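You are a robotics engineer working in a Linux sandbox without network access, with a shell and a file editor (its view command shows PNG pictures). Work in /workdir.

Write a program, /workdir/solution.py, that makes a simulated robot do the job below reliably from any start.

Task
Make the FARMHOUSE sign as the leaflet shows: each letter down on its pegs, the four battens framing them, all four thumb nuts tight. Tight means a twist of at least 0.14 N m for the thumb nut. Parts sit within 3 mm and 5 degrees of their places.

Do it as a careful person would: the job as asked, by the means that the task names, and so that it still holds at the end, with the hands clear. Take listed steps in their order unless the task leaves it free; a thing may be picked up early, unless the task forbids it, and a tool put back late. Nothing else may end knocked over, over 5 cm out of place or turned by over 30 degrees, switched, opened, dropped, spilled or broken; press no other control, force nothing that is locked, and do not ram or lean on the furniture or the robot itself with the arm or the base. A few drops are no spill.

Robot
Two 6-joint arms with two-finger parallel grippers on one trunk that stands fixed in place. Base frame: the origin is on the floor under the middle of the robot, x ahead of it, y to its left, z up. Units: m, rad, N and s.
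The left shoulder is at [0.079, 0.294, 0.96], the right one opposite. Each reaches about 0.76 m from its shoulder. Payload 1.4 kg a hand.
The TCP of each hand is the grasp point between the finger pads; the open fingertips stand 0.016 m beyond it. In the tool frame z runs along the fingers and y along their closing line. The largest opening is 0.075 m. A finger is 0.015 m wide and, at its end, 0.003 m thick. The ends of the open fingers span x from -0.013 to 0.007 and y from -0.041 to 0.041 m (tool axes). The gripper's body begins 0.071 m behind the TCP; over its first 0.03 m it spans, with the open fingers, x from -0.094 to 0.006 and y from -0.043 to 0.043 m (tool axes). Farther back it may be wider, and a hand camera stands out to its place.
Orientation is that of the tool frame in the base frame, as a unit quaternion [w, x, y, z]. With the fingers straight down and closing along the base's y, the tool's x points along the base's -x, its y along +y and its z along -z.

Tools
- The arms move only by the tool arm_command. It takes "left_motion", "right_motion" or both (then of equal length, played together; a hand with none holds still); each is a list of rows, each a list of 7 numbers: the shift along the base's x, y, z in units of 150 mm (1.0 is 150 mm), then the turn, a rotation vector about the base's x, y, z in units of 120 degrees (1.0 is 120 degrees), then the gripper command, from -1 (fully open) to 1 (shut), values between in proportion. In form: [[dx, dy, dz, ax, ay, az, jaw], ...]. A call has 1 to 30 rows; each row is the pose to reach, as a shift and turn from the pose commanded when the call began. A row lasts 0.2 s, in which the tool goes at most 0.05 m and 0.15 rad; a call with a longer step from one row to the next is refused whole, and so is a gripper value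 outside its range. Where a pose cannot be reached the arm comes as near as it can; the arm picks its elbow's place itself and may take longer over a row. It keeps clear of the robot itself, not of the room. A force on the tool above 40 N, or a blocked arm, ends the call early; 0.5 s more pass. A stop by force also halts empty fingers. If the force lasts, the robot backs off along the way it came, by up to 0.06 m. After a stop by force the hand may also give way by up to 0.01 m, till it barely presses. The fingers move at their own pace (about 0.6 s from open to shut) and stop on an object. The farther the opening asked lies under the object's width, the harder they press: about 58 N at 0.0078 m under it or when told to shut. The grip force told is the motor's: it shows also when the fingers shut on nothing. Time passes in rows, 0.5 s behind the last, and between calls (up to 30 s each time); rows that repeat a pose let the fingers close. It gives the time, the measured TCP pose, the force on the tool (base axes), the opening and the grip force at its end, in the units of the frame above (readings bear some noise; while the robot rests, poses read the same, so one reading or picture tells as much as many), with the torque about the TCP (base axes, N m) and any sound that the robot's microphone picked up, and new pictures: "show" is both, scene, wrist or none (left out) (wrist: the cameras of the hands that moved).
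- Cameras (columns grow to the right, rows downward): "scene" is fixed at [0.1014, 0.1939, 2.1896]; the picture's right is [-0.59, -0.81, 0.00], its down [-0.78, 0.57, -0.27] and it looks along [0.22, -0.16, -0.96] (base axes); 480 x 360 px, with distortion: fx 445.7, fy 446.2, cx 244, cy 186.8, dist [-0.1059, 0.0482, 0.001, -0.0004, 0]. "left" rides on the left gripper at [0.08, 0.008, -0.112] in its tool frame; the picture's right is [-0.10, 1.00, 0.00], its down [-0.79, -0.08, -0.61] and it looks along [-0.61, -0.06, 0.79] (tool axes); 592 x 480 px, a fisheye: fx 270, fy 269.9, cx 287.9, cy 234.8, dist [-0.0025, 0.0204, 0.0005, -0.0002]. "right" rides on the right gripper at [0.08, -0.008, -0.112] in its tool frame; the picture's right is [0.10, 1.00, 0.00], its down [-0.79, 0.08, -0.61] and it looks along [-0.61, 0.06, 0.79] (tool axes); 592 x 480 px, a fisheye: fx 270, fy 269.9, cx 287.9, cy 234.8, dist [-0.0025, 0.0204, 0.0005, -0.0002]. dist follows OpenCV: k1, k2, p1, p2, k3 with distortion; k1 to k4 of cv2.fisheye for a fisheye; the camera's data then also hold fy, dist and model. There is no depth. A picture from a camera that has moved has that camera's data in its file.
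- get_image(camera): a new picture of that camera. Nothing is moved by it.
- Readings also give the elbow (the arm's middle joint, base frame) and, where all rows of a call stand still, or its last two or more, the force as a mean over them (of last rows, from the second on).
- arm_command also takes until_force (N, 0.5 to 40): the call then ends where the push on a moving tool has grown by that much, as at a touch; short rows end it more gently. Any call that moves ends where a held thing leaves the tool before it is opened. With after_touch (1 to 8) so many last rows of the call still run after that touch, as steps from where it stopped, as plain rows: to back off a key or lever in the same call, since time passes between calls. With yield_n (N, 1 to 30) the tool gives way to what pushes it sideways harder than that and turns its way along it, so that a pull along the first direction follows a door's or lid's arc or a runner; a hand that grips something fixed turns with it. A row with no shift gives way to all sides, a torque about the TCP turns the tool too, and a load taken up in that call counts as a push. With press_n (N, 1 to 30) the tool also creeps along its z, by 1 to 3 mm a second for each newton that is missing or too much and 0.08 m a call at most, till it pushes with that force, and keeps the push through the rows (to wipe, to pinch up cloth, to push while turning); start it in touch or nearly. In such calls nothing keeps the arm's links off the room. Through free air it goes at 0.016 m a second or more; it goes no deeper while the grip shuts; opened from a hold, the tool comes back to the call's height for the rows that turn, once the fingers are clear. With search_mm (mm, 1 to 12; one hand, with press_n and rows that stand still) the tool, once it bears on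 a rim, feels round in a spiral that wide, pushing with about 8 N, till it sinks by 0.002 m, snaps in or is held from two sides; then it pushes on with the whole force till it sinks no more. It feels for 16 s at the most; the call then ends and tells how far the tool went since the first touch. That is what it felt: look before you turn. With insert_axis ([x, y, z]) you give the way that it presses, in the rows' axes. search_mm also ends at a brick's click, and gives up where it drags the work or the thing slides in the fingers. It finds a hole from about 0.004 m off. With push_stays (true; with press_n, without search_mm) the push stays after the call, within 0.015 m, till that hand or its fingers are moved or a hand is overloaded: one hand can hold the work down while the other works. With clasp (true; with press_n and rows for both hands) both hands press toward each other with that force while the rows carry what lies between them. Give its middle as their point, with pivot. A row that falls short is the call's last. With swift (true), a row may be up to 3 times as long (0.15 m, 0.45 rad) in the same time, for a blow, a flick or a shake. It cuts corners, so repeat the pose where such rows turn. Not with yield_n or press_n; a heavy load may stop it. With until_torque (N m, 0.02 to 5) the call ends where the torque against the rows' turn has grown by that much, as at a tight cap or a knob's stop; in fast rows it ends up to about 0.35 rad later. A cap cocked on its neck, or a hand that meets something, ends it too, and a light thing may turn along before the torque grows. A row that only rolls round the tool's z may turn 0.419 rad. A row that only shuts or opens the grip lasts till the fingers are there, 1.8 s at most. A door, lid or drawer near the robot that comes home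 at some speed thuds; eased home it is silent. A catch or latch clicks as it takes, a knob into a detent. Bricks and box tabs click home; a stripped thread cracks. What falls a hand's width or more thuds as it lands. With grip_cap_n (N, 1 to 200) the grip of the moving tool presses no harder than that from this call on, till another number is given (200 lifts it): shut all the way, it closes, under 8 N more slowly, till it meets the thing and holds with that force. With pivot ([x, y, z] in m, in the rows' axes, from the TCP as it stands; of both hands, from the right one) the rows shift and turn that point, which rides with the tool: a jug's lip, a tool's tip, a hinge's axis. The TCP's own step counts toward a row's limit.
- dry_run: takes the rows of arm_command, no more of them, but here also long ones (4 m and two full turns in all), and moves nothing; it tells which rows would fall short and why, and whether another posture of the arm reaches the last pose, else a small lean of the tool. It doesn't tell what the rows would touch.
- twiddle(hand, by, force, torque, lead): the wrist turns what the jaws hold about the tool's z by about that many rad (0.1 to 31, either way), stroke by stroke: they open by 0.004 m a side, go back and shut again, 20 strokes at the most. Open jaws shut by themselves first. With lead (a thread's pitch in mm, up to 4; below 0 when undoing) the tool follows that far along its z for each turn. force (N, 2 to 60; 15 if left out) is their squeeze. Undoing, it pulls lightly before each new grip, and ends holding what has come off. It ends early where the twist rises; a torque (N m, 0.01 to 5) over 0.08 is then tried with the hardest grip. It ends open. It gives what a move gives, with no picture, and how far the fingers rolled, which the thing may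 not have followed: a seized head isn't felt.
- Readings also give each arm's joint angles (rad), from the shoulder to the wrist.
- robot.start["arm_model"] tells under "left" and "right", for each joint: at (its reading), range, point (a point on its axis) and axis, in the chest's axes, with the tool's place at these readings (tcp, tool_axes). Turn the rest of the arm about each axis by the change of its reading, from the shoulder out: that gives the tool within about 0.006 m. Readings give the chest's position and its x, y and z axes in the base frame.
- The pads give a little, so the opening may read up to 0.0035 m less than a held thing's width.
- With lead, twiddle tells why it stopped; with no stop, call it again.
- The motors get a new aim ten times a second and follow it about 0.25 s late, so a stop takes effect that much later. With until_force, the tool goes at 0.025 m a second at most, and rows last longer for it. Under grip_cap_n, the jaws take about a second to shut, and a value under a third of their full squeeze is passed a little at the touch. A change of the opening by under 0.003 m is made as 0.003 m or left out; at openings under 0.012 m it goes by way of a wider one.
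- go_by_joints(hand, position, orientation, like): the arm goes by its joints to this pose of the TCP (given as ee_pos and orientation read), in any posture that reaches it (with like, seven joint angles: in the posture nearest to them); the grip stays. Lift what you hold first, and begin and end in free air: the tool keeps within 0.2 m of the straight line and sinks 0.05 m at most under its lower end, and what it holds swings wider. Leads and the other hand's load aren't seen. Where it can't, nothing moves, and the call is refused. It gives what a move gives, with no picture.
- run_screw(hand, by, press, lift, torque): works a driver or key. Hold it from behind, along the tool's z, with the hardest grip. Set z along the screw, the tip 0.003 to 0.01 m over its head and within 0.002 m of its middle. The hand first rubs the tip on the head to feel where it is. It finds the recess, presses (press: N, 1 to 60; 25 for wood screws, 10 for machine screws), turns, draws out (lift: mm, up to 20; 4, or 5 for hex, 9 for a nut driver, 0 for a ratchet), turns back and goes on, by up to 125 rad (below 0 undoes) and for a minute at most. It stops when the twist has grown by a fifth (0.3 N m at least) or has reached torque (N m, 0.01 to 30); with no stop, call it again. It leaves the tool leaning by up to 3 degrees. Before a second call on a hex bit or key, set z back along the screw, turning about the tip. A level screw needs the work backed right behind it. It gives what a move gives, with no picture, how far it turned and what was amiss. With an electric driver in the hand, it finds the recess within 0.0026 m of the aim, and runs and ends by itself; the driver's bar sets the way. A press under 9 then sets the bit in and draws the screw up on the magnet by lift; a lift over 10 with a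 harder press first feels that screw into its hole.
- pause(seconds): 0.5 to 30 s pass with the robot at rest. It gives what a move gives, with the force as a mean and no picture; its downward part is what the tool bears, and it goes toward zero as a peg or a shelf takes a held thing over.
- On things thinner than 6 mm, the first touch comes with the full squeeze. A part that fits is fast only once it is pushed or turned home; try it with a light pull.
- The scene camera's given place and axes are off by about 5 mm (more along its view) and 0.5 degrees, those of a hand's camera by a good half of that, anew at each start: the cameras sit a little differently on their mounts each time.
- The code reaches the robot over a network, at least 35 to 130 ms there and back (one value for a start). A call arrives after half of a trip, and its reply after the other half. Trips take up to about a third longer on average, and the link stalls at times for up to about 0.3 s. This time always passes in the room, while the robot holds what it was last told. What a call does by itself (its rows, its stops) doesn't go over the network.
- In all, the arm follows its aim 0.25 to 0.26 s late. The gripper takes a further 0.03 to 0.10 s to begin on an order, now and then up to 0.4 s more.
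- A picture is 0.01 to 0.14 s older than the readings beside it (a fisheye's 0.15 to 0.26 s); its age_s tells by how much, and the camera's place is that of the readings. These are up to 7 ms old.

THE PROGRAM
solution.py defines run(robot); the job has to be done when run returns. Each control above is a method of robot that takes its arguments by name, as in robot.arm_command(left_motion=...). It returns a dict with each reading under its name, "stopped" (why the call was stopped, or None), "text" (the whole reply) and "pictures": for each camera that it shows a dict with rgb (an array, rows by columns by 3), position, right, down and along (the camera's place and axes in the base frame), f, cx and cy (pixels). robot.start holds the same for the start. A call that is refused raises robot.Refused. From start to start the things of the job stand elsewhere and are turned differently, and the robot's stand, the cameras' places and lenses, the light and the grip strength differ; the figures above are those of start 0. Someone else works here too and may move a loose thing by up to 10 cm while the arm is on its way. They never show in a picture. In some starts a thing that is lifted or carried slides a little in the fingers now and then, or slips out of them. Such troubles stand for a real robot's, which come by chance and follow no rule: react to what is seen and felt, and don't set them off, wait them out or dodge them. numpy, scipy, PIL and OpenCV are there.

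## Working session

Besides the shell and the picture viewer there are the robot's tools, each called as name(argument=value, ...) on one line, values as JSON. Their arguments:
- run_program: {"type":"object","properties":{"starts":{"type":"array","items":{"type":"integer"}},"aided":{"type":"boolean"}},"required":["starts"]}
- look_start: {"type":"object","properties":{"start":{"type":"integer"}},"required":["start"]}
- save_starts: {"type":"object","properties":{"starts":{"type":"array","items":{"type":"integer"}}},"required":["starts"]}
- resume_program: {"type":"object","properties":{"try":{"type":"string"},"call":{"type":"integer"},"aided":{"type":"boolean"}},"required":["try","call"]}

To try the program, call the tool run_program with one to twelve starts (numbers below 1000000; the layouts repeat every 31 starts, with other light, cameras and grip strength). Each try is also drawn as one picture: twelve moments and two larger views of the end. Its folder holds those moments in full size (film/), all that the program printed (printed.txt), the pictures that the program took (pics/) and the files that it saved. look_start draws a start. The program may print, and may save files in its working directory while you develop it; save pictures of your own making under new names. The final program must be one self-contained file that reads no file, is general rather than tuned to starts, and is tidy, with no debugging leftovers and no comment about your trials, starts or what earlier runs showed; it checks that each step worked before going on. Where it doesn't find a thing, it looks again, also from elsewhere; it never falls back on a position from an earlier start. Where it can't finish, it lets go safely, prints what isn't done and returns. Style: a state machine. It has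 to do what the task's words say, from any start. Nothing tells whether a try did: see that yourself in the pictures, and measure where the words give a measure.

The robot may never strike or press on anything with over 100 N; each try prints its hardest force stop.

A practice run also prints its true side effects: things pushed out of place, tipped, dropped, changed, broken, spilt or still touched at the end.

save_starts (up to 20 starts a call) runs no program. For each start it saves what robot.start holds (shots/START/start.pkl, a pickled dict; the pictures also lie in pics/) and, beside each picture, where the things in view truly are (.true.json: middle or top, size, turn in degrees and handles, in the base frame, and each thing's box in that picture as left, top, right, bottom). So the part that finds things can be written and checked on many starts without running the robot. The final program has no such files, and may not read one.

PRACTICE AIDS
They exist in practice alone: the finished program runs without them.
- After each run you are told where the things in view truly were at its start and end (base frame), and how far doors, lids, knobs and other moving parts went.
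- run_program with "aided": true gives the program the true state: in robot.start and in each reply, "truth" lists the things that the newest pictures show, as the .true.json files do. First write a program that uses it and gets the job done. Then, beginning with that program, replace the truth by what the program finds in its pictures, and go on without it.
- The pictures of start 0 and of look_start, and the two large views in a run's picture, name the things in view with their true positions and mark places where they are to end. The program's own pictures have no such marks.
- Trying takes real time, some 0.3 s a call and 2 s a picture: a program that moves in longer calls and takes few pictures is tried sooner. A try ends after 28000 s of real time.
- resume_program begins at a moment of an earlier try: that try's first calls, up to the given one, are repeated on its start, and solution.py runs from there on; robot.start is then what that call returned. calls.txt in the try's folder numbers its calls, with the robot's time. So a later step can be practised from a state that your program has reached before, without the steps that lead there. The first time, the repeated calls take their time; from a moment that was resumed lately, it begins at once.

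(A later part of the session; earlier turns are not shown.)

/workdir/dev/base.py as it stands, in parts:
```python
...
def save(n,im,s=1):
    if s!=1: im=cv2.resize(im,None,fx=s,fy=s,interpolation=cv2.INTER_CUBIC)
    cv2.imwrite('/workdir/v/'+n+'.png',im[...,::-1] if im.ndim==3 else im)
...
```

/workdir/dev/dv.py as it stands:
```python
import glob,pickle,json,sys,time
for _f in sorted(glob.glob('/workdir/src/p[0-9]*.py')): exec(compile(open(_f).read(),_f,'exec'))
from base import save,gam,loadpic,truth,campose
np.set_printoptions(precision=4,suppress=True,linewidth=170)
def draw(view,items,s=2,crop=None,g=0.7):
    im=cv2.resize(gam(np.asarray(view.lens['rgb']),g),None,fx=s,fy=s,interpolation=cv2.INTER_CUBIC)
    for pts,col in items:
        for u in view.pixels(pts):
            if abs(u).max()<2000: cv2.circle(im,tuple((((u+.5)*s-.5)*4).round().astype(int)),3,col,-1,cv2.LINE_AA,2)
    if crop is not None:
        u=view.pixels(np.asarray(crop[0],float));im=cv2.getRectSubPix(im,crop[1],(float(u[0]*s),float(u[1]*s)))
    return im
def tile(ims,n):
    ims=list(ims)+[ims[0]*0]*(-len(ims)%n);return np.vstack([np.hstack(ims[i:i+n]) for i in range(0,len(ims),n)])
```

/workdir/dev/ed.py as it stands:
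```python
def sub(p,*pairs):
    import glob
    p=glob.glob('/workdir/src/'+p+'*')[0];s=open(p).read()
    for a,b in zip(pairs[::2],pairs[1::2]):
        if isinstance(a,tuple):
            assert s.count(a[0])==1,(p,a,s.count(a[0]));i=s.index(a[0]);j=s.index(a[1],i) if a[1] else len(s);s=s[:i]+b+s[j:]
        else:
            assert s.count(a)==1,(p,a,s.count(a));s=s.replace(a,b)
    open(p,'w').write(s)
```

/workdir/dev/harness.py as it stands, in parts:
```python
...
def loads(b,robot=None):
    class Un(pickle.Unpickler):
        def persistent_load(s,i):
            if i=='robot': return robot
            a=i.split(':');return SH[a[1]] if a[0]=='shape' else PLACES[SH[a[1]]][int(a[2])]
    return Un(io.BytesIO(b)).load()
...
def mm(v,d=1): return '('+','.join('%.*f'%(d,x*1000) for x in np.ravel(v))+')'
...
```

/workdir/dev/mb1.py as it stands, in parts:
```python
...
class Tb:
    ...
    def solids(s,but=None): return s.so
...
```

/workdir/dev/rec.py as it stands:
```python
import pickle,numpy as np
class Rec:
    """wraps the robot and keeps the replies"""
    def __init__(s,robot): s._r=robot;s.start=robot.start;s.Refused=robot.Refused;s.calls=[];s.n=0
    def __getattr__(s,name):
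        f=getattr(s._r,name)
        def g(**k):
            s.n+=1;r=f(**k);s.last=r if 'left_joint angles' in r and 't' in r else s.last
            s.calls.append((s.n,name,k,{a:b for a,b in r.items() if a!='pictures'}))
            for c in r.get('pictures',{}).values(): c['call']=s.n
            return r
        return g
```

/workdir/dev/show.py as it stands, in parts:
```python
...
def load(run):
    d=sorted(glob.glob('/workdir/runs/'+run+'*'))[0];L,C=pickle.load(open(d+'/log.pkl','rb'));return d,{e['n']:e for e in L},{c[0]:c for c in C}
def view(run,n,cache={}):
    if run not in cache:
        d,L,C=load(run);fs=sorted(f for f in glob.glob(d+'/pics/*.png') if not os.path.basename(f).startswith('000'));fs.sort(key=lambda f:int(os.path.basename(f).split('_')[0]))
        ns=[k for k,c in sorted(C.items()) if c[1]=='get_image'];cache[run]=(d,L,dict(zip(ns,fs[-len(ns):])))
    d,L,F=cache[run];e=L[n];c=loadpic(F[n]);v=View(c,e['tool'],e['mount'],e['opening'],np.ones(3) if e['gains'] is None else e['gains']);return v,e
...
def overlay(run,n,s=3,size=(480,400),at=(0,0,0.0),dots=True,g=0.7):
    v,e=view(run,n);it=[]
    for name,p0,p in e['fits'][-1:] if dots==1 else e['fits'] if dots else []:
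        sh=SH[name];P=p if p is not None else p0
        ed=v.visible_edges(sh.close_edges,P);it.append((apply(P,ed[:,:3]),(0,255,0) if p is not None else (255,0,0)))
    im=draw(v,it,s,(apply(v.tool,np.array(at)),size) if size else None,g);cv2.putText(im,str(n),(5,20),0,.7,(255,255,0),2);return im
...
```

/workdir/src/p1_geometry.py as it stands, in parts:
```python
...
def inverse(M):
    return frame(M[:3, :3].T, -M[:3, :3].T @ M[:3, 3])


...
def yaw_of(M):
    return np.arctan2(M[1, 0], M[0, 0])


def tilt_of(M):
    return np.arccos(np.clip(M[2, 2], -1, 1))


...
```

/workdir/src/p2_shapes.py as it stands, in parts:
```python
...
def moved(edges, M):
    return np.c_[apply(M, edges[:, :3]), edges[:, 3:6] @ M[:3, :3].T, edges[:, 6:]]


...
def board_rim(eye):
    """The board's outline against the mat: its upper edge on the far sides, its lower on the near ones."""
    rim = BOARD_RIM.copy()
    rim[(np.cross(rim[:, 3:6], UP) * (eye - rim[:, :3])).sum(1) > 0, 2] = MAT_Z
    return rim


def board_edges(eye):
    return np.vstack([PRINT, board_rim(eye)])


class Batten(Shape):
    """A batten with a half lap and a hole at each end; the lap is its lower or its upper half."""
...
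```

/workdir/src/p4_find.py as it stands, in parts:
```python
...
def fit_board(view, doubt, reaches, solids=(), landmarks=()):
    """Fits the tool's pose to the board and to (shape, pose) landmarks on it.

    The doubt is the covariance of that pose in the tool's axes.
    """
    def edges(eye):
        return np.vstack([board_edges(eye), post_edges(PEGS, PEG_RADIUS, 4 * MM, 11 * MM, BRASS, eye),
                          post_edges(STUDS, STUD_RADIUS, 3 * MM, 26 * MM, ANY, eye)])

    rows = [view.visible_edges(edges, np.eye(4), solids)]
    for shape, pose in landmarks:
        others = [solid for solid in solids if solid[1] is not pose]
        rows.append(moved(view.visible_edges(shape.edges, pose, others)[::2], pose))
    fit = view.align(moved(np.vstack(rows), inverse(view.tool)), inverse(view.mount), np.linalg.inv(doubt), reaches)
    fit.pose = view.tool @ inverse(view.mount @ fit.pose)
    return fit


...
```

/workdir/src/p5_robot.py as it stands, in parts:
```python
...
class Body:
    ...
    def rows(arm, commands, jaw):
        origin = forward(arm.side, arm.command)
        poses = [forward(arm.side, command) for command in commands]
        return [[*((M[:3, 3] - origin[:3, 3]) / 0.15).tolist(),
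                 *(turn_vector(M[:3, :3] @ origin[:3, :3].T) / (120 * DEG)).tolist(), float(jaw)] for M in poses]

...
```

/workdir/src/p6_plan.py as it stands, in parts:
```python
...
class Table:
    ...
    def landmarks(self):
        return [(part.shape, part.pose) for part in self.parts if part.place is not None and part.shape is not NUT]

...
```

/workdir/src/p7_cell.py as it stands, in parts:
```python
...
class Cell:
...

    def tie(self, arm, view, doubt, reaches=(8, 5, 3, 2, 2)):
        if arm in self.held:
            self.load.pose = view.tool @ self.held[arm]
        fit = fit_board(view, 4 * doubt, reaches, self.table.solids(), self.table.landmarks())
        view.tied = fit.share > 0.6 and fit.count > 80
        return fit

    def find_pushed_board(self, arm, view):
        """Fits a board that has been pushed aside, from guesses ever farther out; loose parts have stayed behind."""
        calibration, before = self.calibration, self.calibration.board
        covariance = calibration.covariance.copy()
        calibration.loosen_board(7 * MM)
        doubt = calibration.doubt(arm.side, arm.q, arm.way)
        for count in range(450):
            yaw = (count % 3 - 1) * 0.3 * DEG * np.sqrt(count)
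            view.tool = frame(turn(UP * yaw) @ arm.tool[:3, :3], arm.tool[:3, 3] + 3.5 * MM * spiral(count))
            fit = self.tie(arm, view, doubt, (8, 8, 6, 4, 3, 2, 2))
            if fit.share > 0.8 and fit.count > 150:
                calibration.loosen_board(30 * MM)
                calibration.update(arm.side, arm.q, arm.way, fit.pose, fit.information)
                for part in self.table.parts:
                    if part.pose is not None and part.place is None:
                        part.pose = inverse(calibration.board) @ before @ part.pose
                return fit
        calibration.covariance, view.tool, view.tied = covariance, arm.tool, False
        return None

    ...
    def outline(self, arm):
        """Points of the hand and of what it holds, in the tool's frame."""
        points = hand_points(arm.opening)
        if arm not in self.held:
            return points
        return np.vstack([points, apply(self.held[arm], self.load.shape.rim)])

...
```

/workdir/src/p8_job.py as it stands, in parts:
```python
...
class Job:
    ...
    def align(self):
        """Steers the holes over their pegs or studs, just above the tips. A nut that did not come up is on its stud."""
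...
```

```bash
cd /workdir/dev; cat > x36.py <<'E'
from ed import sub
sub('p2', '''def board_edges(eye):
    return np.vstack([PRINT, board_rim(eye)])''', '''def board_edges(eye):
    """The print and the upper rim, which is a crease on the near sides; a shadow blurs the foot there."""
    rim = BOARD_RIM.copy()
    rim[board_rim(eye)[:, 2] < 0, 6] = DIM
    return np.vstack([PRINT, rim])''')
sub('p4', '''    fit = view.align(moved(np.vstack(rows), inverse(view.tool)), inverse(view.mount), np.linalg.inv(doubt), reaches)
''', '''    rows = np.vstack(rows)
    on_rim = (np.abs(rows[:, 2]) < MM) & (np.abs(rows[:, :2]) > BOARD.outline.max(0) - MM).any(1)
    rows[on_rim & (rows[:, 6] == ORANGE), 6] = DIM
    fit = view.align(moved(rows, inverse(view.tool)), inverse(view.mount), np.linalg.inv(doubt), reaches)
''')
sub('p7', '''    def tie(self, arm, view, doubt, reaches=(8, 5, 3, 2, 2)):
        if arm in self.held:
            self.load.pose = view.tool @ self.held[arm]
        fit = fit_board(view, 4 * doubt, reaches, self.table.solids(), self.table.landmarks())
''', '''    def tie(self, arm, view, doubt, searches=((8, 5, 3, 2, 2), (4, 3, 2, 2))):
        if arm in self.held:
            self.load.pose = view.tool @ self.held[arm]
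        fit = max((fit_board(view, 4 * doubt, reaches, self.table.solids(), self.table.landmarks()) for reaches in searches),
                  key=lambda fit: fit.closeness)
''', '''doubt, (8, 8, 6, 4, 3, 2, 2))
            if fit.share > 0.8 and''', '''doubt, [(8, 8, 6, 4, 3, 2, 2)])
            if fit.share > 0.77 and''')
E
python3 x36.py; cd ..; cat src/p6*.py
```

```text
# ---------------------------------------------------------------- the table and what lies on it

BOARD_SOLID = (BOARD, shift(z=MAT_Z / 2))
PINS = [(PIN, frame(at=foot)) for foot in PEGS] + [(STUD, frame(at=foot)) for foot in STUDS]
PLACES = {LETTERS[name]: [letter_place(name)] for name in WORD}
PLACES[SHORT] = [flat(side * STUD_X * MM, 0, SHORT.height / 2, np.pi / 2) for side in (-1, 1)]
PLACES[LONG] = [shift(0, side * STUD_Y * MM, LONG.height / 2) for side in (-1, 1)]
PLACES[NUT] = [frame(at=foot + UP * (LONG.height + NUT.height / 2)) for foot in STUDS]
LEAFLET_X, LEAFLET_Y, WALL_X = 0.29, 0.2, 0.6
STEPS = ("letter", "short batten", "long batten", "nut")


def gap_to(solids, points):
    """The least distance of points from (shape, pose) solids, up to 30 mm."""
    least = 30 * MM
    low, high = points.min(0), points.max(0)
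    for shape, pose in solids:
        centre = pose[:3, 3]
        if norm(centre - np.clip(centre, low, high)) < shape.radius + shape.height + least:
            least = min(least, shape.gap((points - centre) @ pose[:3, :3]).min())
    return least


def height_above_ground(points):
    return min(points[:, 2].min() - TABLE_Z, gap_to([BOARD_SOLID, (MAT, MAT_PLACE)], points))


def on_table(shape, pose):
    """Whether a part could lie there; the pictures on the leaflet are no parts."""
    x, y, z = pose[:3, 3]
    on_leaflet = abs(x) < LEAFLET_X - 0.05 and y > (LEAFLET_Y if shape.kind == "letter" else LEAFLET_Y + 0.08)
    highest = 50 * MM if abs(x) < 0.33 and abs(y) < 0.1 else 10 * MM
    return abs(x) < 0.62 and -0.21 < y < 0.42 and TABLE_Z - 8 * MM < z < highest and not on_leaflet


class Part:
    """A part of the kit: its pose in the board's frame, if known, and the place it has been put on.

    For a nut, laid_axis is its axis as it was last let go, and rounds counts how often it has been found tight.
    """

    def __init__(self, shape):
        self.shape = shape
        self.pose, self.merit, self.place = None, 0.0, None
        self.last_seen = None
        self.failures = 0
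        self.inspected, self.laid_axis, self.rounds = False, np.zeros(3), 0

    def forget(self):
        if self.pose is not None:
            self.last_seen = self.pose[:3, 3]
        self.pose, self.merit, self.place = None, 0.0, None
        self.inspected, self.laid_axis, self.rounds = False, np.zeros(3), 0

    def covers(self, shape, pose):
        """Whether another thing at that pose would be this one, seen again."""
        offset = pose[:3, 3] - self.pose[:3, 3]
        return ((norm(offset[:2]) < 20 * MM and (abs(offset[2]) < 11 * MM or shape is self.shape))
                or self.shape.gap(apply(inverse(self.pose), pose[:3, 3])) < 5 * MM
                or shape.gap(apply(inverse(pose), self.pose[:3, 3])) < 5 * MM)


class Lost(Trouble):
    """A part is not where it should be."""

    def __init__(self, part):
        super().__init__(f"the {part.shape.name} does not show where it should be")
        part.forget()


class Table:
    """What is known of the parts."""

    def __init__(self):
        self.parts = [Part(shape) for shape, places in PLACES.items() for _ in places]

    def solids(self, but=None):
        return [(part.shape, part.pose) for part in self.parts if part.pose is not None and part is not but]

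    def landmarks(self):
        return [(part.shape, part.pose) for part in self.parts if part.place is not None and part.shape is not NUT]

    def missing(self):
        return [part for part in self.parts if part.pose is None]

    def open_parts(self):
        """The parts of the first step that is not done."""
        for kind in STEPS:
            parts = [part for part in self.parts if part.shape.kind == kind and part.place is None]
            if parts:
                return parts
        return []

    def free_places(self, shape):
        return [place for place in PLACES[shape] if not any(part.place is place for part in self.parts)]

    def note(self, shape, fit):
        """Takes in a sighting, unless a better one contradicts it."""
        rivals = [part for part in self.parts if part.pose is not None and part.covers(shape, fit.pose)]
        if not on_table(shape, fit.pose) or any(part.place is not None or part.merit >= fit.merit for part in rivals):
            return
        loose = [part for part in self.parts if part.shape is shape and part.place is None]
        own = min(loose, key=lambda part: (part not in rivals, part.merit), default=None)
        if own is not None and own.merit < fit.merit:
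            for part in rivals:
                part.forget()
            own.pose, own.merit, own.inspected = fit.pose, fit.merit, False

    def search(self, view, around, reach, floor=MAT_Z):
        """Looks in a picture for the kinds of parts that are missing or doubtful."""
        wanted = {part.shape for part in self.parts if part.place is None
                  and (part.pose is None or (part.shape.kind == "letter" and part.merit < 0.6 * part.shape.size))}
        names = [name for name in WORD if LETTERS[name] in wanted]
        found = [(LETTERS[name], fit) for name, fit in find_letters(view, names, floor, around, reach)] if names else []
        if SHORT in wanted:
            found += [(SHORT, fit) for fit in find_battens(view, SHORT, floor, around, reach + 0.05, np.arange(0, 180, 4) * DEG)]
        if LONG in wanted:
            found += [(LONG, fit) for fit in find_battens(view, LONG, floor, around, 0.35, np.arange(-21, 21.1, 1.5) * DEG)]
        if NUT in wanted:
            found += [(NUT, fit) for fit in find_nuts(view, floor, around, reach + 0.05)]
        for shape, fit in sorted(found, key=lambda pair: -pair[1].merit):
            if fit.share > 0.75:
                fit.pose = resting(shape, fit.pose, view.eye)
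                self.note(shape, fit)


# ---------------------------------------------------------------- planning holds and moves

PAD, KNOB = np.array([0, 0, 10 * MM]), np.array([-3 * MM, 0, 10 * MM])
HOVER = 35 * MM
GIVE = 4 * MM
BATTEN_LEANS = np.array([0, 6, -6, 12, -12, 18, -18, 24, -24, 30, -30, 33, -33]) * DEG
FAR_NUT_LEANS = np.array([0, 25, -25, 35, -35, 45, -45, 55, -55]) * DEG
PITCHES = np.array([10, 0, 20, 30, 40, -12]) * DEG
SCREWING_PITCHES, NUT_YAW = np.array([10, 20]) * DEG, 125 * DEG
FETCHING_PITCHES = np.array([-33, -22, -6, 10, 24, 36, 47]) * DEG
FAR, FARTHEST_NUT, LONGEST_PULL, CLASP = 0.55, 0.73, 0.075, 0.045
RELEASE_TILTS = np.array([0, 14, 24, 54, 100, 106, 180]) * DEG
NUT_STOPS = [(x, y) for x in (-0.372, 0.372) for y in np.arange(-0.11, 0.12, 0.055)]
NUT_STOPS += [(x, y) for x in np.arange(-0.21, 0.22, 0.07) for y in (-0.12, 0.12)]


def hand_outline():
    """Points on one finger, with the jaws shut, and on the hand's body and camera."""
    finger = []
    for z in (16, 12, 8, 4, 0, -6, -12, -20, -28, -38, -47, -56):
        thickness = np.interp(z, FINGER_BACK[::-1, 2], FINGER_BACK[::-1, 1])
        far = np.interp(z, [-56, *FINGER_PAD[:0:-1, 2]], [-71, *FINGER_PAD[:0:-1, 0]]) - 1
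        finger += [(x, y, z) for x in np.linspace(far, 6.5, int((6.5 - far) / (4 if z > -10 else 8)) + 2)
                   for y in (0, thickness)]
    body = [(x, y, -60) for x in np.linspace(-94, 10, 11) for y in np.linspace(-46, 46, 9)]
    camera = [(x, y, z) for x in (68, 94) for y in (-21, 0, 21) for z in (-99, -123)]
    return np.array(finger) * MM, np.array(body + camera) * MM


FINGER_POINTS, BODY_POINTS = hand_outline()
WRIST_POINTS = np.array([(-44, 0, -166), (-44, 0, -240)]) * MM


def over_the_wall(tool):
    """How much too near the hand or the wrist comes to the wall at the table's right end."""
    return max(apply(tool, BODY_POINTS)[:, 0].max() + 15 * MM, apply(tool, WRIST_POINTS)[:, 0].max() + 90 * MM) - WALL_X


def hand_points(opening):
    finger = FINGER_POINTS + [0, opening / 2, 0]
    return np.vstack([finger, finger * [1, -1, 1], BODY_POINTS])


def hand_gap(part, solids, points):
    """The room around a hand's points. A nut may sit deeper or shallower than planned, so the body needs more."""
    gap = gap_to(solids, points)
    return min(gap, gap_to(solids, points[-len(BODY_POINTS):]) - 6 * MM) if part.shape is NUT else gap


def reach_cost(arm, tool):
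    """How awkward a pose is for an arm; infinite where it is out of reach or too near the trunk."""
    joints = arm.joints_for(tool)
    room = arm.room(joints)
    body = apply(tool, BODY_POINTS)
    ahead, aside, _ = apply(arm.calibration.board, body).T
    inward = aside * arm.outward
    near = ahead[inward > -0.25].min(initial=1)
    if (room < 0.01 or inward.max() > 0.24 or near < 0.14 or over_the_wall(tool) > 0
            or any(np.abs(joints - other).max() < 0.12 for other in arm.refused)):
        return np.inf
    x, y, z = tool[:3, 3]
    front = np.maximum(LEAFLET_Y, (z < 0.06) * (y + 0.01 - np.maximum(np.sign(x) * (x - body[:, 0]) - 0.03, 0)))
    leaflet = (body[:, 1] - front - 0.2 * body[:, 2])[np.abs(body[:, 0]) < LEAFLET_X + 0.06 * (z < 0.06)].max(initial=0)
    stretch, fold = max(-20 * DEG - joints[2], 0), max(joints[2] - 45 * DEG, 0)
    return 8 * max(0.2 - room, 0) + stretch + 4 * stretch ** 2 + 6 * fold + 60 * (max(0.175 - near, 0) + leaflet)


def pose_cost(arm, tool):
    """The reach cost of a pose together with the way up from it."""
    cost = reach_cost(arm, tool)
    return cost if np.isinf(cost) else max(cost, reach_cost(arm, shift(z=HOVER) @ tool))


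class Hold:
    """A way to hold a part: the tool in the part's frame as it comes to grip, and once it has gripped.

    A pressed hold is taken with the fingertips on the ground. The spares are by how much the jaws may come wider.
    """

    def __init__(self, coming, tool, width, cost, spares, pressed):
        self.coming, self.tool, self.width, self.cost, self.pressed = coming, tool, width, cost, pressed
        self.openings = [min(width + spare * MM, FULL_OPENING) for spare in spares]
        self.opening = self.openings[0]


def tips_down(R, middle, floor, opening):
    """The tool, turned by R, with its pads around a vertical line and its fingertips just over a floor."""
    tool = frame(R, middle - R @ PAD)
    return shift(z=floor + 2 * MM - apply(tool, hand_points(opening)[:-len(BODY_POINTS)])[:, 2].min()) @ tool


def holds_on(shape, grips, lean):
    """Holds on a flat part; a batten that is taken with a lean turns square to the pads as they close."""
    pressed = abs(lean) > 15 * DEG
    spares = (28, 16) if pressed else (16, 11, 7)
    rises = np.array((0,) if pressed else (0, 3, 7) if isinstance(shape, Batten) else (0, 3)) * MM
    for rank, (x, y, closing, width) in enumerate(grips):
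        for flip in (0, 180):
            for pitch in PITCHES:
                R, low = pointing((closing - 90 + flip) * DEG, pitch), -shape.height / 2
                for rise in rises:
                    height = low + rise + (9.5 + 6.5 * abs(np.sin(pitch)) - 6 * (1 - np.cos(pitch))) * MM
                    middle = np.array([x * MM, y * MM, height])
                    tool, leaning = frame(R, middle - R @ PAD), turn([lean, 0, 0]) @ R
                    coming = frame(leaning, middle + UP * 12 * MM * abs(np.sin(lean)) - leaning @ PAD)
                    if pressed:
                        coming = tips_down(leaning, middle - (0, 6 * MM * np.sin(lean), 0), low, (width + spares[0]) * MM)
                    cost = 0.2 * rank + 1.5 * abs(pitch - 8 * DEG) + rise / (3 * MM)
                    cost += 6 * abs(lean) + 30 * max(abs(lean) - 30 * DEG, 0)
                    yield Hold(coming, tool, width * MM, cost, spares, pressed)


def holds_on_nut(pose, pitches, lean=0.0):
    """Holds on a nut's knob; a lean lays the hand flatter, for reach. The gripped nut's y runs from pad to pad."""
    axis, centre = pose[:3, 2], pose[:3, 3]
    floor, heading = centre[2] + (NUT.rim @ pose[2, :3]).min(), np.arctan2(axis[1], axis[0])
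    for yaw in heading + np.arange(0, 360, 15) * DEG:
        across = pointing(yaw)[:, 1]
        skew = axis @ across
        if abs(skew) < 0.6:
            square = unit(axis - skew * across)
            gripped = frame(np.c_[np.cross(across, square), across, square], centre)
            for pitch in pitches:
                R = turn(lean * np.cross(across, UP)) @ pointing(yaw, pitch)
                middle = centre + axis * 1.5 * MM + pointing(yaw, pitch)[:, 2] * 3 * MM
                middle -= (skew * 1.5 * MM + np.tan(lean) * 6 * MM) * across
                coming, closed = (tips_down(R, middle, floor, NUT.WIDTH + spare) for spare in (16 * MM, 0))
                cost = abs(pitch - SCREWING_PITCHES[0]) + 6 * abs(skew) + 3 * abs(lean)
                cost += 8 * max(pitch - 45 * DEG, -25 * DEG - pitch, 0)
                tool = inverse(gripped) @ shift(z=-2 * MM) @ closed
                yield Hold(inverse(pose) @ coming, tool, NUT.WIDTH, cost, (16,), True)


class Plan:
    """Which arms take a part by which holds, and where to; place is None for a stop on the way."""

    def __init__(self, part, holds, goal, place, cost):
        self.part, self.holds, self.goal, self.place, self.cost = part, holds, goal, place, cost


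class Planner:
    def __init__(self, table, arms):
        self.table, self.arms = table, arms
        self.tried = []

    def obstacles(self, part, pose):
        return self.table.solids(but=part) + PINS + ([BOARD_SOLID] if pose[2, 3] < 5 * MM else [])

    def pick_cost(self, arm, part, pose, hold):
        """The cost of taking a part with a hold; sets the hold's opening to what leaves most room."""
        tool = pose @ hold.coming
        cost = pose_cost(arm, tool)
        if np.isinf(cost):
            return cost
        solids, best = self.obstacles(part, pose) + [(part.shape, pose)], -1
        for opening in hold.openings:
            points = apply(tool, hand_points(opening))
            gap = hand_gap(part, solids, points) if height_above_ground(points) > 1.5 * MM else -1
            if gap > best:
                best, hold.opening = gap, opening
            if best > 5 * MM:
                break
        tried = sum(side == arm.side and norm(six(inverse(other) @ tool) * [1, 1, 1, 0.1, 0.1, 0.1]) < 0.02
                    for side, other in self.tried)
        return cost + hold.cost + 2 * tried + max(6 - best / MM, 0) ** 2 / 6 if best > 1 * MM else np.inf

    def put_cost(self, arm, part, goal, hold):
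        """The cost of putting a held part down."""
        tool = shift(z=GIVE * (part.shape is NUT and goal[2, 3] > LONG.height)) @ goal @ hold.tool
        if apply(tool, BODY_POINTS)[:, 2].min() < MAT_Z + 6 * MM:
            return np.inf
        cost = pose_cost(arm, tool)
        return cost if np.isinf(cost) else cost + self.crowding(part, goal, tool, hold.width, GIVE * hold.pressed)

    def crowding(self, part, goal, tool, width, give):
        """How cramped a hand is that puts a part down; give is how far the fingertips may reach below the ground."""
        points = apply(tool, hand_points(width + 5 * MM))
< truncated lines 304-322 >
... options
                    if max(own[0][0] for own in options.values()) < 0.6:
                        break

    @staticmethod
    def holds(arm, shape, pose, lean):
        """The holds on a flat part; on a long batten, those at the arm's own end that look outward."""
        if shape is not LONG:
            return holds_on(shape, shape.grips, lean)
        grips = [grip for grip in shape.grips if grip[0] * pose[0, 0] * arm.outward > 0]
        return [hold for hold in holds_on(shape, grips, lean) if hold.tool[0, 0] * hold.tool[0, 3] > 0]

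    def best(self, part, picks, goals):
        """The cheapest plan that takes a part to one of the (goal, place) pairs, or None."""
        best = None
        for options in picks:
            for goal, place in goals:
                holds, total = {}, 0.0
                for arm, own in options.items():
                    least = np.inf
                    for cost, hold in own:
                        if cost < least:
                            cost += self.put_cost(arm, part, goal, hold)
                            if cost < least:
                                least, holds[arm] = cost, hold
                    total += least / len(options)
                if np.isfinite(total) and (best is None or total < best.cost):
                    best = Plan(part, holds, goal, place, total)
        return best

    def goals(self, part):
        """The (goal, place) pairs of a part; the far long batten goes on first, unless that keeps failing."""
        shape = part.shape
        places = self.table.free_places(shape)[-1 if shape is LONG and part.failures < 3 else 0:]
        turns = (NUT_YAW,) if shape is NUT else (0, np.pi) if shape.symmetric else (0,)
        return [(place @ flat(0, 0, 0, yaw), place) for place in places for yaw in turns]

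    def direct(self, part, pose):
        if part.shape is NUT and tilt_of(pose) > 20 * DEG:
            return None
        return self.best(part, list(self.picks(part, pose)), self.goals(part))

    def stops(self, part):
        """Free poses on the mat for a part, those nearest to where it belongs first."""
        shape = part.shape
        spots = [(x, -0.118) for x in np.arange(-0.36, 0.361, 0.02)]
        spots += [(side * 0.365, y) for side in (-1, 1) for y in np.arange(-0.1, 0.11, 0.025)]
        homes = np.array([place[:2, 3] for place in self.table.free_places(shape)] or [part.pose[:2, 3]])
        spots.sort(key=lambda spot: norm(homes - spot, axis=1).min() + 0.3 * norm(part.pose[:2, 3] - spot))
        solids = self.table.solids(but=part) + [BOARD_SOLID]
        rim = shape.rim * [1, 1, 0]
        for x, y in spots:
            poses = [flat(x, y, MAT_Z + shape.height / 2, yaw) for yaw in np.arange(0, 360, 30) * DEG]
            poses = [pose for pose in poses if gap_to(solids, apply(pose, rim)) > 13 * MM
                     and (np.abs(apply(inverse(MAT_PLACE) @ pose, rim)[:, :2]) < MAT.outline.max(0) + 4 * MM).all()]
            if poses:
                yield poses

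    def by_way_of_a_stop(self, part):
        """A plan that first lays a part down where it can be taken better, or None."""
        picks, best = list(self.picks(part, part.pose)), None
        if not picks:
            return None
        for count, poses in enumerate(self.stops(part)):
            for pose in poses:
                first = self.best(part, picks, [(pose, None)])
                second = first and (best is None or first.cost < best.cost) and self.direct(part, pose)
                if second and (best is None or first.cost + second.cost < best.cost):
                    first.cost += second.cost
                    best = first
            if best and count >= 1:
                break
        return best

    def onward_cost(self, part, spot, upright):
        """How well a nut could go on from a stop: to a stud if it stands upright, else by another turn."""
        pose = lying(NUT, np.eye(3), np.r_[spot, 0])
        if gap_to(self.table.solids(but=part), pose[None, :3, 3]) < 29 * MM:
            return np.inf
        if not upright:
            return 15 * min(abs(norm(arm.offset(pose[:3, 3])) - 0.38) for arm in self.arms) + 2 * (abs(spot[0]) < 0.3)
        onward = self.direct(part, pose)
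        homes = [norm(place[:2, 3] - spot) for place in self.table.free_places(NUT)]
        return onward.cost if onward else 5 + 10 * min(homes, default=0)

    def nut_stop(self, part):
        """A plan that lays a nut on a stop, as nearly upright as one move can turn it, or None."""
        picks = []
        for options in self.picks(part, part.pose, FETCHING_PITCHES):
            (arm, own), = options.items()
            by_angle = {round(np.arctan2(*hold.tool[[0, 2], 2]) / (5 * DEG)): (cost, hold) for cost, hold in own[::-1]}
            picks.append({arm: sorted(by_angle.values(), key=lambda pair: pair[0])})
        picks = sorted(picks, key=lambda options: min(own[0][0] for own in options.values()))[:2]
        best, onward = None, {}
        for tilt in RELEASE_TILTS[RELEASE_TILTS < tilt_of(part.pose) + 20 * DEG]:
            upright = tilt < 30 * DEG
            turns = [turn(UP * yaw) @ turn([0, way * tilt, 0]) for yaw in np.arange(0, 360, 30) * DEG for way in (1, -1)]
            for spot in NUT_STOPS:
                plan = self.best(part, picks, [(lying(NUT, R, np.r_[spot, 0]), None) for R in turns])
                if plan and (not best or plan.cost + 3 * tilt < best.cost):
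                    if (spot, upright) not in onward:
                        onward[spot, upright] = self.onward_cost(part, spot, upright)
                    plan.cost += 3 * tilt + 4 * (not upright) + onward[spot, upright]
                    best = plan if plan.cost < (best.cost if best else np.inf) else best
        return best

    def plan(self, part):
        direct = self.direct(part, part.pose)
        if direct and (direct.cost < 3 or part.shape is LONG):
            return direct
        other = self.nut_stop(part) if part.shape is NUT else self.by_way_of_a_stop(part)
        return other if other and (not direct or other.cost + 1.5 < direct.cost) else direct

    def fetch_cost(self, part, spot):
        """The cost of the best hold on a nut that would stand at a spot."""
        if min(norm(arm.offset(spot)) for arm in self.arms) > FARTHEST_NUT:
            return np.inf
        picks = self.picks(part, lying(NUT, np.eye(3), spot), FETCHING_PITCHES)
        return min((own[0][0] for options in picks for own in options.values()), default=np.inf)

    def pull_nut(self, part):
        """For a nut out of reach: by arm, a tool that is hooked over it, and a way nearer; else None."""
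        top = part.pose[:3, 3] + UP * NUT.height / 2
        if top[1] < MAT_EDGE or np.isfinite(self.fetch_cost(part, top)):
            return None
        arm = min(self.arms, key=lambda arm: norm(arm.offset(top)))
        away = unit(arm.offset(top))
        ways = [np.array([x, y, 0]) for x in np.arange(-0.12, 0.121, 0.03)
                for y in {max(back, MAT_EDGE + 20 * MM - top[1]) for back in (-0.03, -0.06, -0.09)}]

        def cost_of(way):
            ends = [min(self.fetch_cost(part, top + way + (aside, 4 * MM, 0)), 9) for aside in (-12 * MM, 12 * MM)]
            return np.mean(ends) + 20 * norm(way) + 20 * way @ away

        way = min((way for way in ways if norm(way) > 10 * MM), key=cost_of)
        if way @ away > -10 * MM and cost_of(way) >= 9:
            return None
        return self.hook(arm, part, way * min(LONGEST_PULL / norm(way), 1), 17 * MM, 42 * DEG)

    def pull_flat(self, part):
        """The same for a letter or a short batten; it comes only so near that the fingers still fit in front of it."""
        centre = part.pose[:3, 3]
        arm = min(self.arms, key=lambda arm: norm(arm.offset(centre)))
        solids = self.obstacles(part, part.pose) + [(MAT, MAT_PLACE)] * int(floor_at(centre) < MAT_Z)
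        rim, way, step = apply(part.pose, part.shape.rim) + UP * MM, np.zeros(3), np.array([0, -4 * MM, 0])
        needed = min(gap_to(solids, rim) - 1 * MM, 19 * MM)
        while norm(way) < LONGEST_PULL and gap_to(solids, rim + way + step) > needed:
            way += step
        if norm(way) < 10 * MM or norm(arm.offset(centre)) < FAR:
            return None
        beyond = rim[np.abs(rim[:, 0] - centre[0]) < 8 * MM, 1].max() - centre[1] + 10 * MM
        return self.hook(arm, part, way, beyond, 24 * DEG)

    def stroke_cost(self, arm, part, tools):
        """The reach cost of poses with shut fingers; infinite where they would touch something else than the part."""
        cost = max(pose_cost(arm, tool) for tool in tools)
        if np.isinf(cost):
            return cost
        points = np.vstack([apply(shift(z=-3 * MM) @ tool, hand_points(0)) for tool in tools])
        return cost if min(height_above_ground(points), gap_to(self.obstacles(part, part.pose), points)) > 2 * MM else np.inf

    def hook(self, arm, part, way, beyond, steepest):
        """The best pose with the fingertips so far beyond the middle of a part's top, for a pull along a way."""
        top = part.pose[:3, 3] + UP * part.shape.height / 2
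        away, best, least = arm.offset(top), None, np.inf
        for yaw in np.arctan2(away[1], away[0]) + np.arange(-45, 46, 15) * DEG:
            for pitch in np.arange(steepest, 67 * DEG, 3 * DEG):
                for roll in np.array([-90, -75, 75, 90]) * DEG:
                    R = pointing(yaw, pitch) @ turn(UP * roll)
                    ahead = unit(R[:, 2] * [1, 1, 0])
                    tool = frame(R, top + ahead * beyond - R[:, 2] * 16 * MM)
                    cost = 6 * pitch + abs(np.cos(roll)) + 3 * norm(ahead + unit(way))
                    if cost < least:
                        cost += self.stroke_cost(arm, part, [tool, shift(*way) @ tool])
                        if cost < least:
                            best, least = ({arm: tool}, way), cost
        return best

    def pull_long(self, part):
        """The same for a long batten, which is lifted onto the mat between two shut hands that press on its ends."""
        pose, best, least = part.pose, None, np.inf
        along = pose[:3, 0] * np.sign(pose[0, 0])
        for x in (0, pose[0, 3] / 2, pose[0, 3]):
            for y in np.arange(0.115, min(pose[1, 3] - 0.025, 0.16), 0.01):
                goal = flat(x, y, MAT_Z + LONG.height / 2, yaw_of(pose))
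                way, tools = (goal - pose)[:3, 3], {}
                for arm in self.arms:
                    for pitch in np.arange(51, 20, -6) * DEG:
                        R = pointing(np.arctan2(along[0], -along[1]), pitch) @ turn(UP * arm.outward * np.pi / 2)
                        tool = frame(R, pose[:3, 3] + along * arm.outward * 0.315 + UP * LONG.height / 2)
                        if (self.stroke_cost(arm, part, [tool, shift(*way) @ tool]) < 2
                                and reach_cost(arm, shift(-arm.outward * CLASP) @ tool) < 2):
                            tools[arm] = tool
                free = len(tools) == 2 and gap_to(self.obstacles(part, goal), apply(goal, LONG.rim)) > 12 * MM
                onward = free and self.direct(part, goal)
                if onward and onward.cost + 10 * norm(way) < least:
                    best, least = (tools, way), onward.cost + 10 * norm(way)
        return best

    @staticmethod
    def clasp(arm, way):
        """True joint angles that press a hand inward, up, along a way, down and outward again."""
        inward, up = np.array([-arm.outward * CLASP, 0, 0]), UP * 32 * MM
        steps = (0 * UP, inward, inward + up, inward + up + way * [1, 1, 0], inward + way - 4 * MM * UP, way)
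        corners = [shift(*step) @ arm.tool for step in steps]
        return [joints for A, B in zip(corners, corners[1:]) for joints in arm.line(A, B, 0.006)]

    @staticmethod
    def swing(arm, place, grasp, height, until=None):
        """True joint angles that turn a hand about a stud, from as far clockwise as it gets to the other end."""
        def tool(yaw):
            turned = place @ flat(0, 0, 0, yaw) @ grasp
            return shift(z=height - turned[2, 3]) @ turned

        def reached(yaw):
            return arm.room(arm.joints_for(tool(yaw))) > 0.17 and np.isfinite(reach_cost(arm, tool(yaw)))

        ends = [NUT_YAW, NUT_YAW]
        for end, step in ((0, -4 * DEG), (1, 4 * DEG)):
            while reached(ends[end] + step):
                ends[end] += step
        low, high = ends[0], ends[1] if until is None else until
        return [arm.joints_for(tool(yaw)) for yaw in np.linspace(low, high, int((high - low) / 0.38) + 2)]

    def stroke(self, arm, part):
        """The swing of a hand that turns a nut on its stud; the farther that is, the more the fingers are pitched."""
        pitch = np.interp(norm(arm.offset(part.place[:3, 3])), (0.45, 0.53), (10 * DEG, 26 * DEG))
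        knob = KNOB + ((0, -2.5, 2)[part.failures % 3] * MM, 0, 0)
        return self.swing(arm, part.place, frame(pointing(0, pitch)) @ frame(at=-knob), LONG.height + 20 * MM)

    def side_view(self, part, sights):
        """An arm and a pose from which a nut shows from the side, unlike the earlier sights; or None."""
        pose, best, least = lying(NUT, np.eye(3), part.pose[:3, 3]), None, np.inf
        for hold in holds_on_nut(pose, FETCHING_PITCHES):
            tool = shift(z=HOVER) @ pose @ hold.coming
            sight = unit(apply(tool, nominal_mount("left")[:3, 3]) - pose[:3, 3])
            apart = min([norm(sight - other) for other in sights] + [1.0])
            cost = 6 * (1 - apart) + (2 if sights else 6) * abs(np.arccos(sight[2]) - 62 * DEG)
            if cost < least and gap_to(self.table.solids() + PINS, apply(tool, hand_points(hold.opening))) > 8 * MM:
                for arm in self.arms:
                    if cost + reach_cost(arm, tool) < least:
                        best, least = (arm, tool), cost + reach_cost(arm, tool)
        return best

    @staticmethod
    def viewpoint(arm, spot, distance, yaw=None):
        """A pose from which the arm's camera sees a spot well, or None."""
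        sight = np.array([-np.sin(20 * DEG), 0, np.cos(20 * DEG)])
        best, least = None, np.inf
        for own in np.arange(0, 360, 30) * DEG:
            for pitch in np.array([-25, -10, 5, 20, 35]) * DEG:
                R = pointing(own, pitch)
                for stretch in (1, 1.25, 1.55):
                    tool = frame(R, spot - R @ (stretch * distance * sight + nominal_mount(arm.side)[:3, 3]))
                    cost = abs(pitch + 10 * DEG) + 2 * (stretch - 1)
                    cost += 0.3 * abs(arm.joints_for(tool)[5]) if yaw is None else abs(wrap(own - yaw))
                    if cost < least and apply(tool, hand_points(FULL_OPENING))[:, 2].min() > 55 * MM:
                        cost += reach_cost(arm, tool)
                        if cost < least:
                            best, least = tool, cost
        return best
```

```bash
cd /workdir; cat dev/pl8.py; awk -v a=270 -v b=420 '/^[a-z_]+ [0-9]+ t/{n=$2} n>=a&&n<=b' runs/033_start98/trace.txt | cut -c1-170 | head -120
```

```text
from show import *
from harness import loads
from pl1 import desc
import dv
dv.STEPS=('short batten','long batten')
for a in sys.argv[1:]:
    run,n=a.split(':');CK=pickle.load(open('/workdir/runs/%s/ck.pkl'%run,'rb'));k=max(x for x in CK if x<=int(n));j=loads(CK[k][3]);P=j.planner;P.tried=[]
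    for p in j.table.open_parts():
        if p.pose is None: continue
        p.pose=resting(p.shape,p.pose);t=time.time();pl=P.plan(p);pull=(P.pull_long if p.shape is LONG else P.pull_flat)(p)
        print(a,k,CK[k][2],p.shape.name,mm(p.pose[:3,3],0),'yaw%.0f'%(yaw_of(p.pose)/DEG),'f',p.failures,pl and desc(pl),pl and [(round(h.tool[0,3]*1e3),round(np.arcsin((p.pose@h.coming)[2,1])/DEG),round(np.arcsin((p.pose@h.coming)[2,0])/-DEG)) for h in pl.holds.values()],pull and (mm(pull[1],0),{a.side:(mm(t_[:3,3],0),round(np.arccos(-t_[2,2])/DEG),round(t_[0,0],1)) for a,t_ in pull[0].items()}),'%.1fs'%(time.time()-t))
align 271 t392 rt1029 
  see 272 r 0.91/287 (-0.4,0.8,0.8) o56.9
    fit E 0.89/116 (0.6,2.1,23.1) (0.4,2.1,23.2) tilt0.3
  see 274 r 0.90/255 (-0.2,-0.0,0.2) o56.9
    fit E 0.92/119 (-0.1,0.9,17.5) (-0.1,0.9,17.2) tilt0.4
insert 274 t394 rt1040 
    move 275 (1.0,0.5,-11.0) F[1.8, 0.1, 3.1]
seat 275 t396 rt1048 
    move 276 (-1.1,-0.5,-0.7) F[8.8, 0.5, 2.4]
release 276 t398 rt1059 
check 279 t403 rt1070 
  see 280 r 0.91/256 (1.8,0.3,0.8) o64.9
    fit E 0.99/159 (0.1,-0.2,0.4) (0.4,-0.2,0.2) tilt0.3
choose 280 t403 rt1073 
vet 280 t403 rt1074 
approach 284 t403 rt1076 U stop cost0.6 at(439,9,-4) yaw-162 tilt13 right w46 o62 p23 l12 to(160,-118,-2) tilt0
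  see 287 r 0.82/883 (-1.0,-0.2,0.6) o61.9
    fit U 0.97/140 (-0.1,0.1,0.8) (-0.1,-0.0,0.9) tilt12.1
  see 289 r 0.80/848 (0.5,-0.1,0.5) o61.9
    fit U 0.94/136 (-1.1,0.3,0.1) (-0.9,0.4,-0.1) tilt12.0
grip 291 t415 rt1098 
    move 293 (-0.5,-1.3,-1.5) F[5.1, -1.3, -3.2]
carry 293 t418 rt1109 
  see 294 r 0.81/860 (-1.1,-1.1,0.2) o45.1
    fit U 0.93/105 (0.4,-0.5,0.2) (0.2,-0.8,0.5) tilt12.0
!! Trouble the move ended early: stopped in row 6 (right hand): the held thing left the tool; the commanded pose is now the measured one 295
PRINT carry: the move ended early: stopped in row 6 (right hand): the held thing left the tool; the commanded pose is now the measured one
recover 295 t420 rt1119 
let_go 295 t420 rt1119 
choose 297 t423 rt1122 
seek 297 t423 rt1122 
  see 301 r 0.96/775 (0.9,-0.9,1.2) o10.1
choose 301 t427 rt1132 
doubt 301 t427 rt1132 
choose 301 t427 rt1132 
seek 301 t427 rt1132 
  see 303 r 0.95/70 (-2.6,0.7,1.2) o10.1
choose 303 t431 rt1139 
doubt 303 t431 rt1139 
choose 303 t431 rt1139 
seek 303 t431 rt1139 
  see 305 r 0.89/68 (-1.5,0.8,0.7) o10.1
choose 305 t433 rt1144 
doubt 305 t433 rt1144 
choose 305 t433 rt1144 
seek 305 t433 rt1144 
  see 307 r 0.93/81 (-1.7,-0.0,0.0) o10.1
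choose 307 t435 rt1150 
doubt 307 t435 rt1150 
choose 307 t435 rt1150 
finish 307 t435 rt1150 
PRINT Not done: U, short batten, short batten, long batten, long batten, thumb nut, thumb nut, thumb nut, thumb nut
end 308 board [ 0.5129  0.0314  0.75   -1.5371]
```

```bash
cd /workdir/dev; sed -n 300,325p ../src/p6*.py; cat > pl9.py <<'E'
from show import *
from harness import loads
CK=pickle.load(open('/workdir/runs/033_start98/ck.pkl','rb'));j=loads(CK[303][3]);P=j.planner
p=[p for p in j.table.parts if p.shape.name=='U'][0];print(p.pose,p.last_seen)
d,L,C=load('033_start98')
for n in(301,303,305,307): print([(a,mm(b[:3,3]),round(yaw_of(b)/DEG),round(tilt_of(b)/DEG)) for a,b in L[n]['solids'] if norm(b[:2,3]-[.5,0])<.2])
ims=[overlay('033_start98',n,1,None) for n in(294,301,303,305)];save('o',tile(ims,2))
E
python3 pl9.py
```

```text
    def crowding(self, part, goal, tool, width, give):
        """How cramped a hand is that puts a part down; give is how far the fingertips may reach below the ground."""
        points = apply(tool, hand_points(width + 5 * MM))
        gap = hand_gap(part, self.obstacles(part, goal), points)
        if gap < 0.5 * MM or height_above_ground(points + UP * give) < 0.5 * MM:
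            return np.inf
        return max(4 - gap / MM, 0) ** 2 / 6

    def picks(self, part, pose, pitches=SCREWING_PITCHES):
        """For each team of arms, the holds that each of them can get, cheapest first."""
        shape = part.shape
        for team in [self.arms] if shape is LONG else [[arm] for arm in self.arms]:
            far = pitches is FETCHING_PITCHES and part.failures > 3 and 0.65 < norm(team[0].offset(pose[:3, 3])) < 0.78
            for lean in BATTEN_LEANS if isinstance(shape, Batten) else FAR_NUT_LEANS if far else [0]:
                options = {}
                for arm in team:
                    holds = (holds_on_nut(pose, pitches[-2:] if far else pitches, lean) if shape is NUT
                             else self.holds(arm, shape, pose, lean))
                    costs = [(self.pick_cost(arm, part, pose, hold), hold) for hold in holds]
                    options[arm] = sorted((pair for pair in costs if np.isfinite(pair[0])), key=lambda pair: pair[0])
                if all(options.values()):
                    yield options
                    if max(own[0][0] for own in options.values()) < 0.6:
                        break

None [ 0.5103  0.0283 -0.01  ]
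[('short batten', '(415.8,-137.4,-1.0)', 116, 0), ('thumb nut', '(408.5,118.4,-1.1)', 0, 0)]
[('short batten', '(415.8,-137.4,-1.0)', 116, 0), ('thumb nut', '(408.5,118.4,-1.1)', 0, 0)]
[('short batten', '(415.8,-137.4,-1.0)', 116, 0), ('thumb nut', '(408.5,118.4,-1.1)', 0, 0)]
[('short batten', '(415.8,-137.4,-1.0)', 116, 0), ('thumb nut', '(408.5,118.4,-1.1)', 0, 0)]
```

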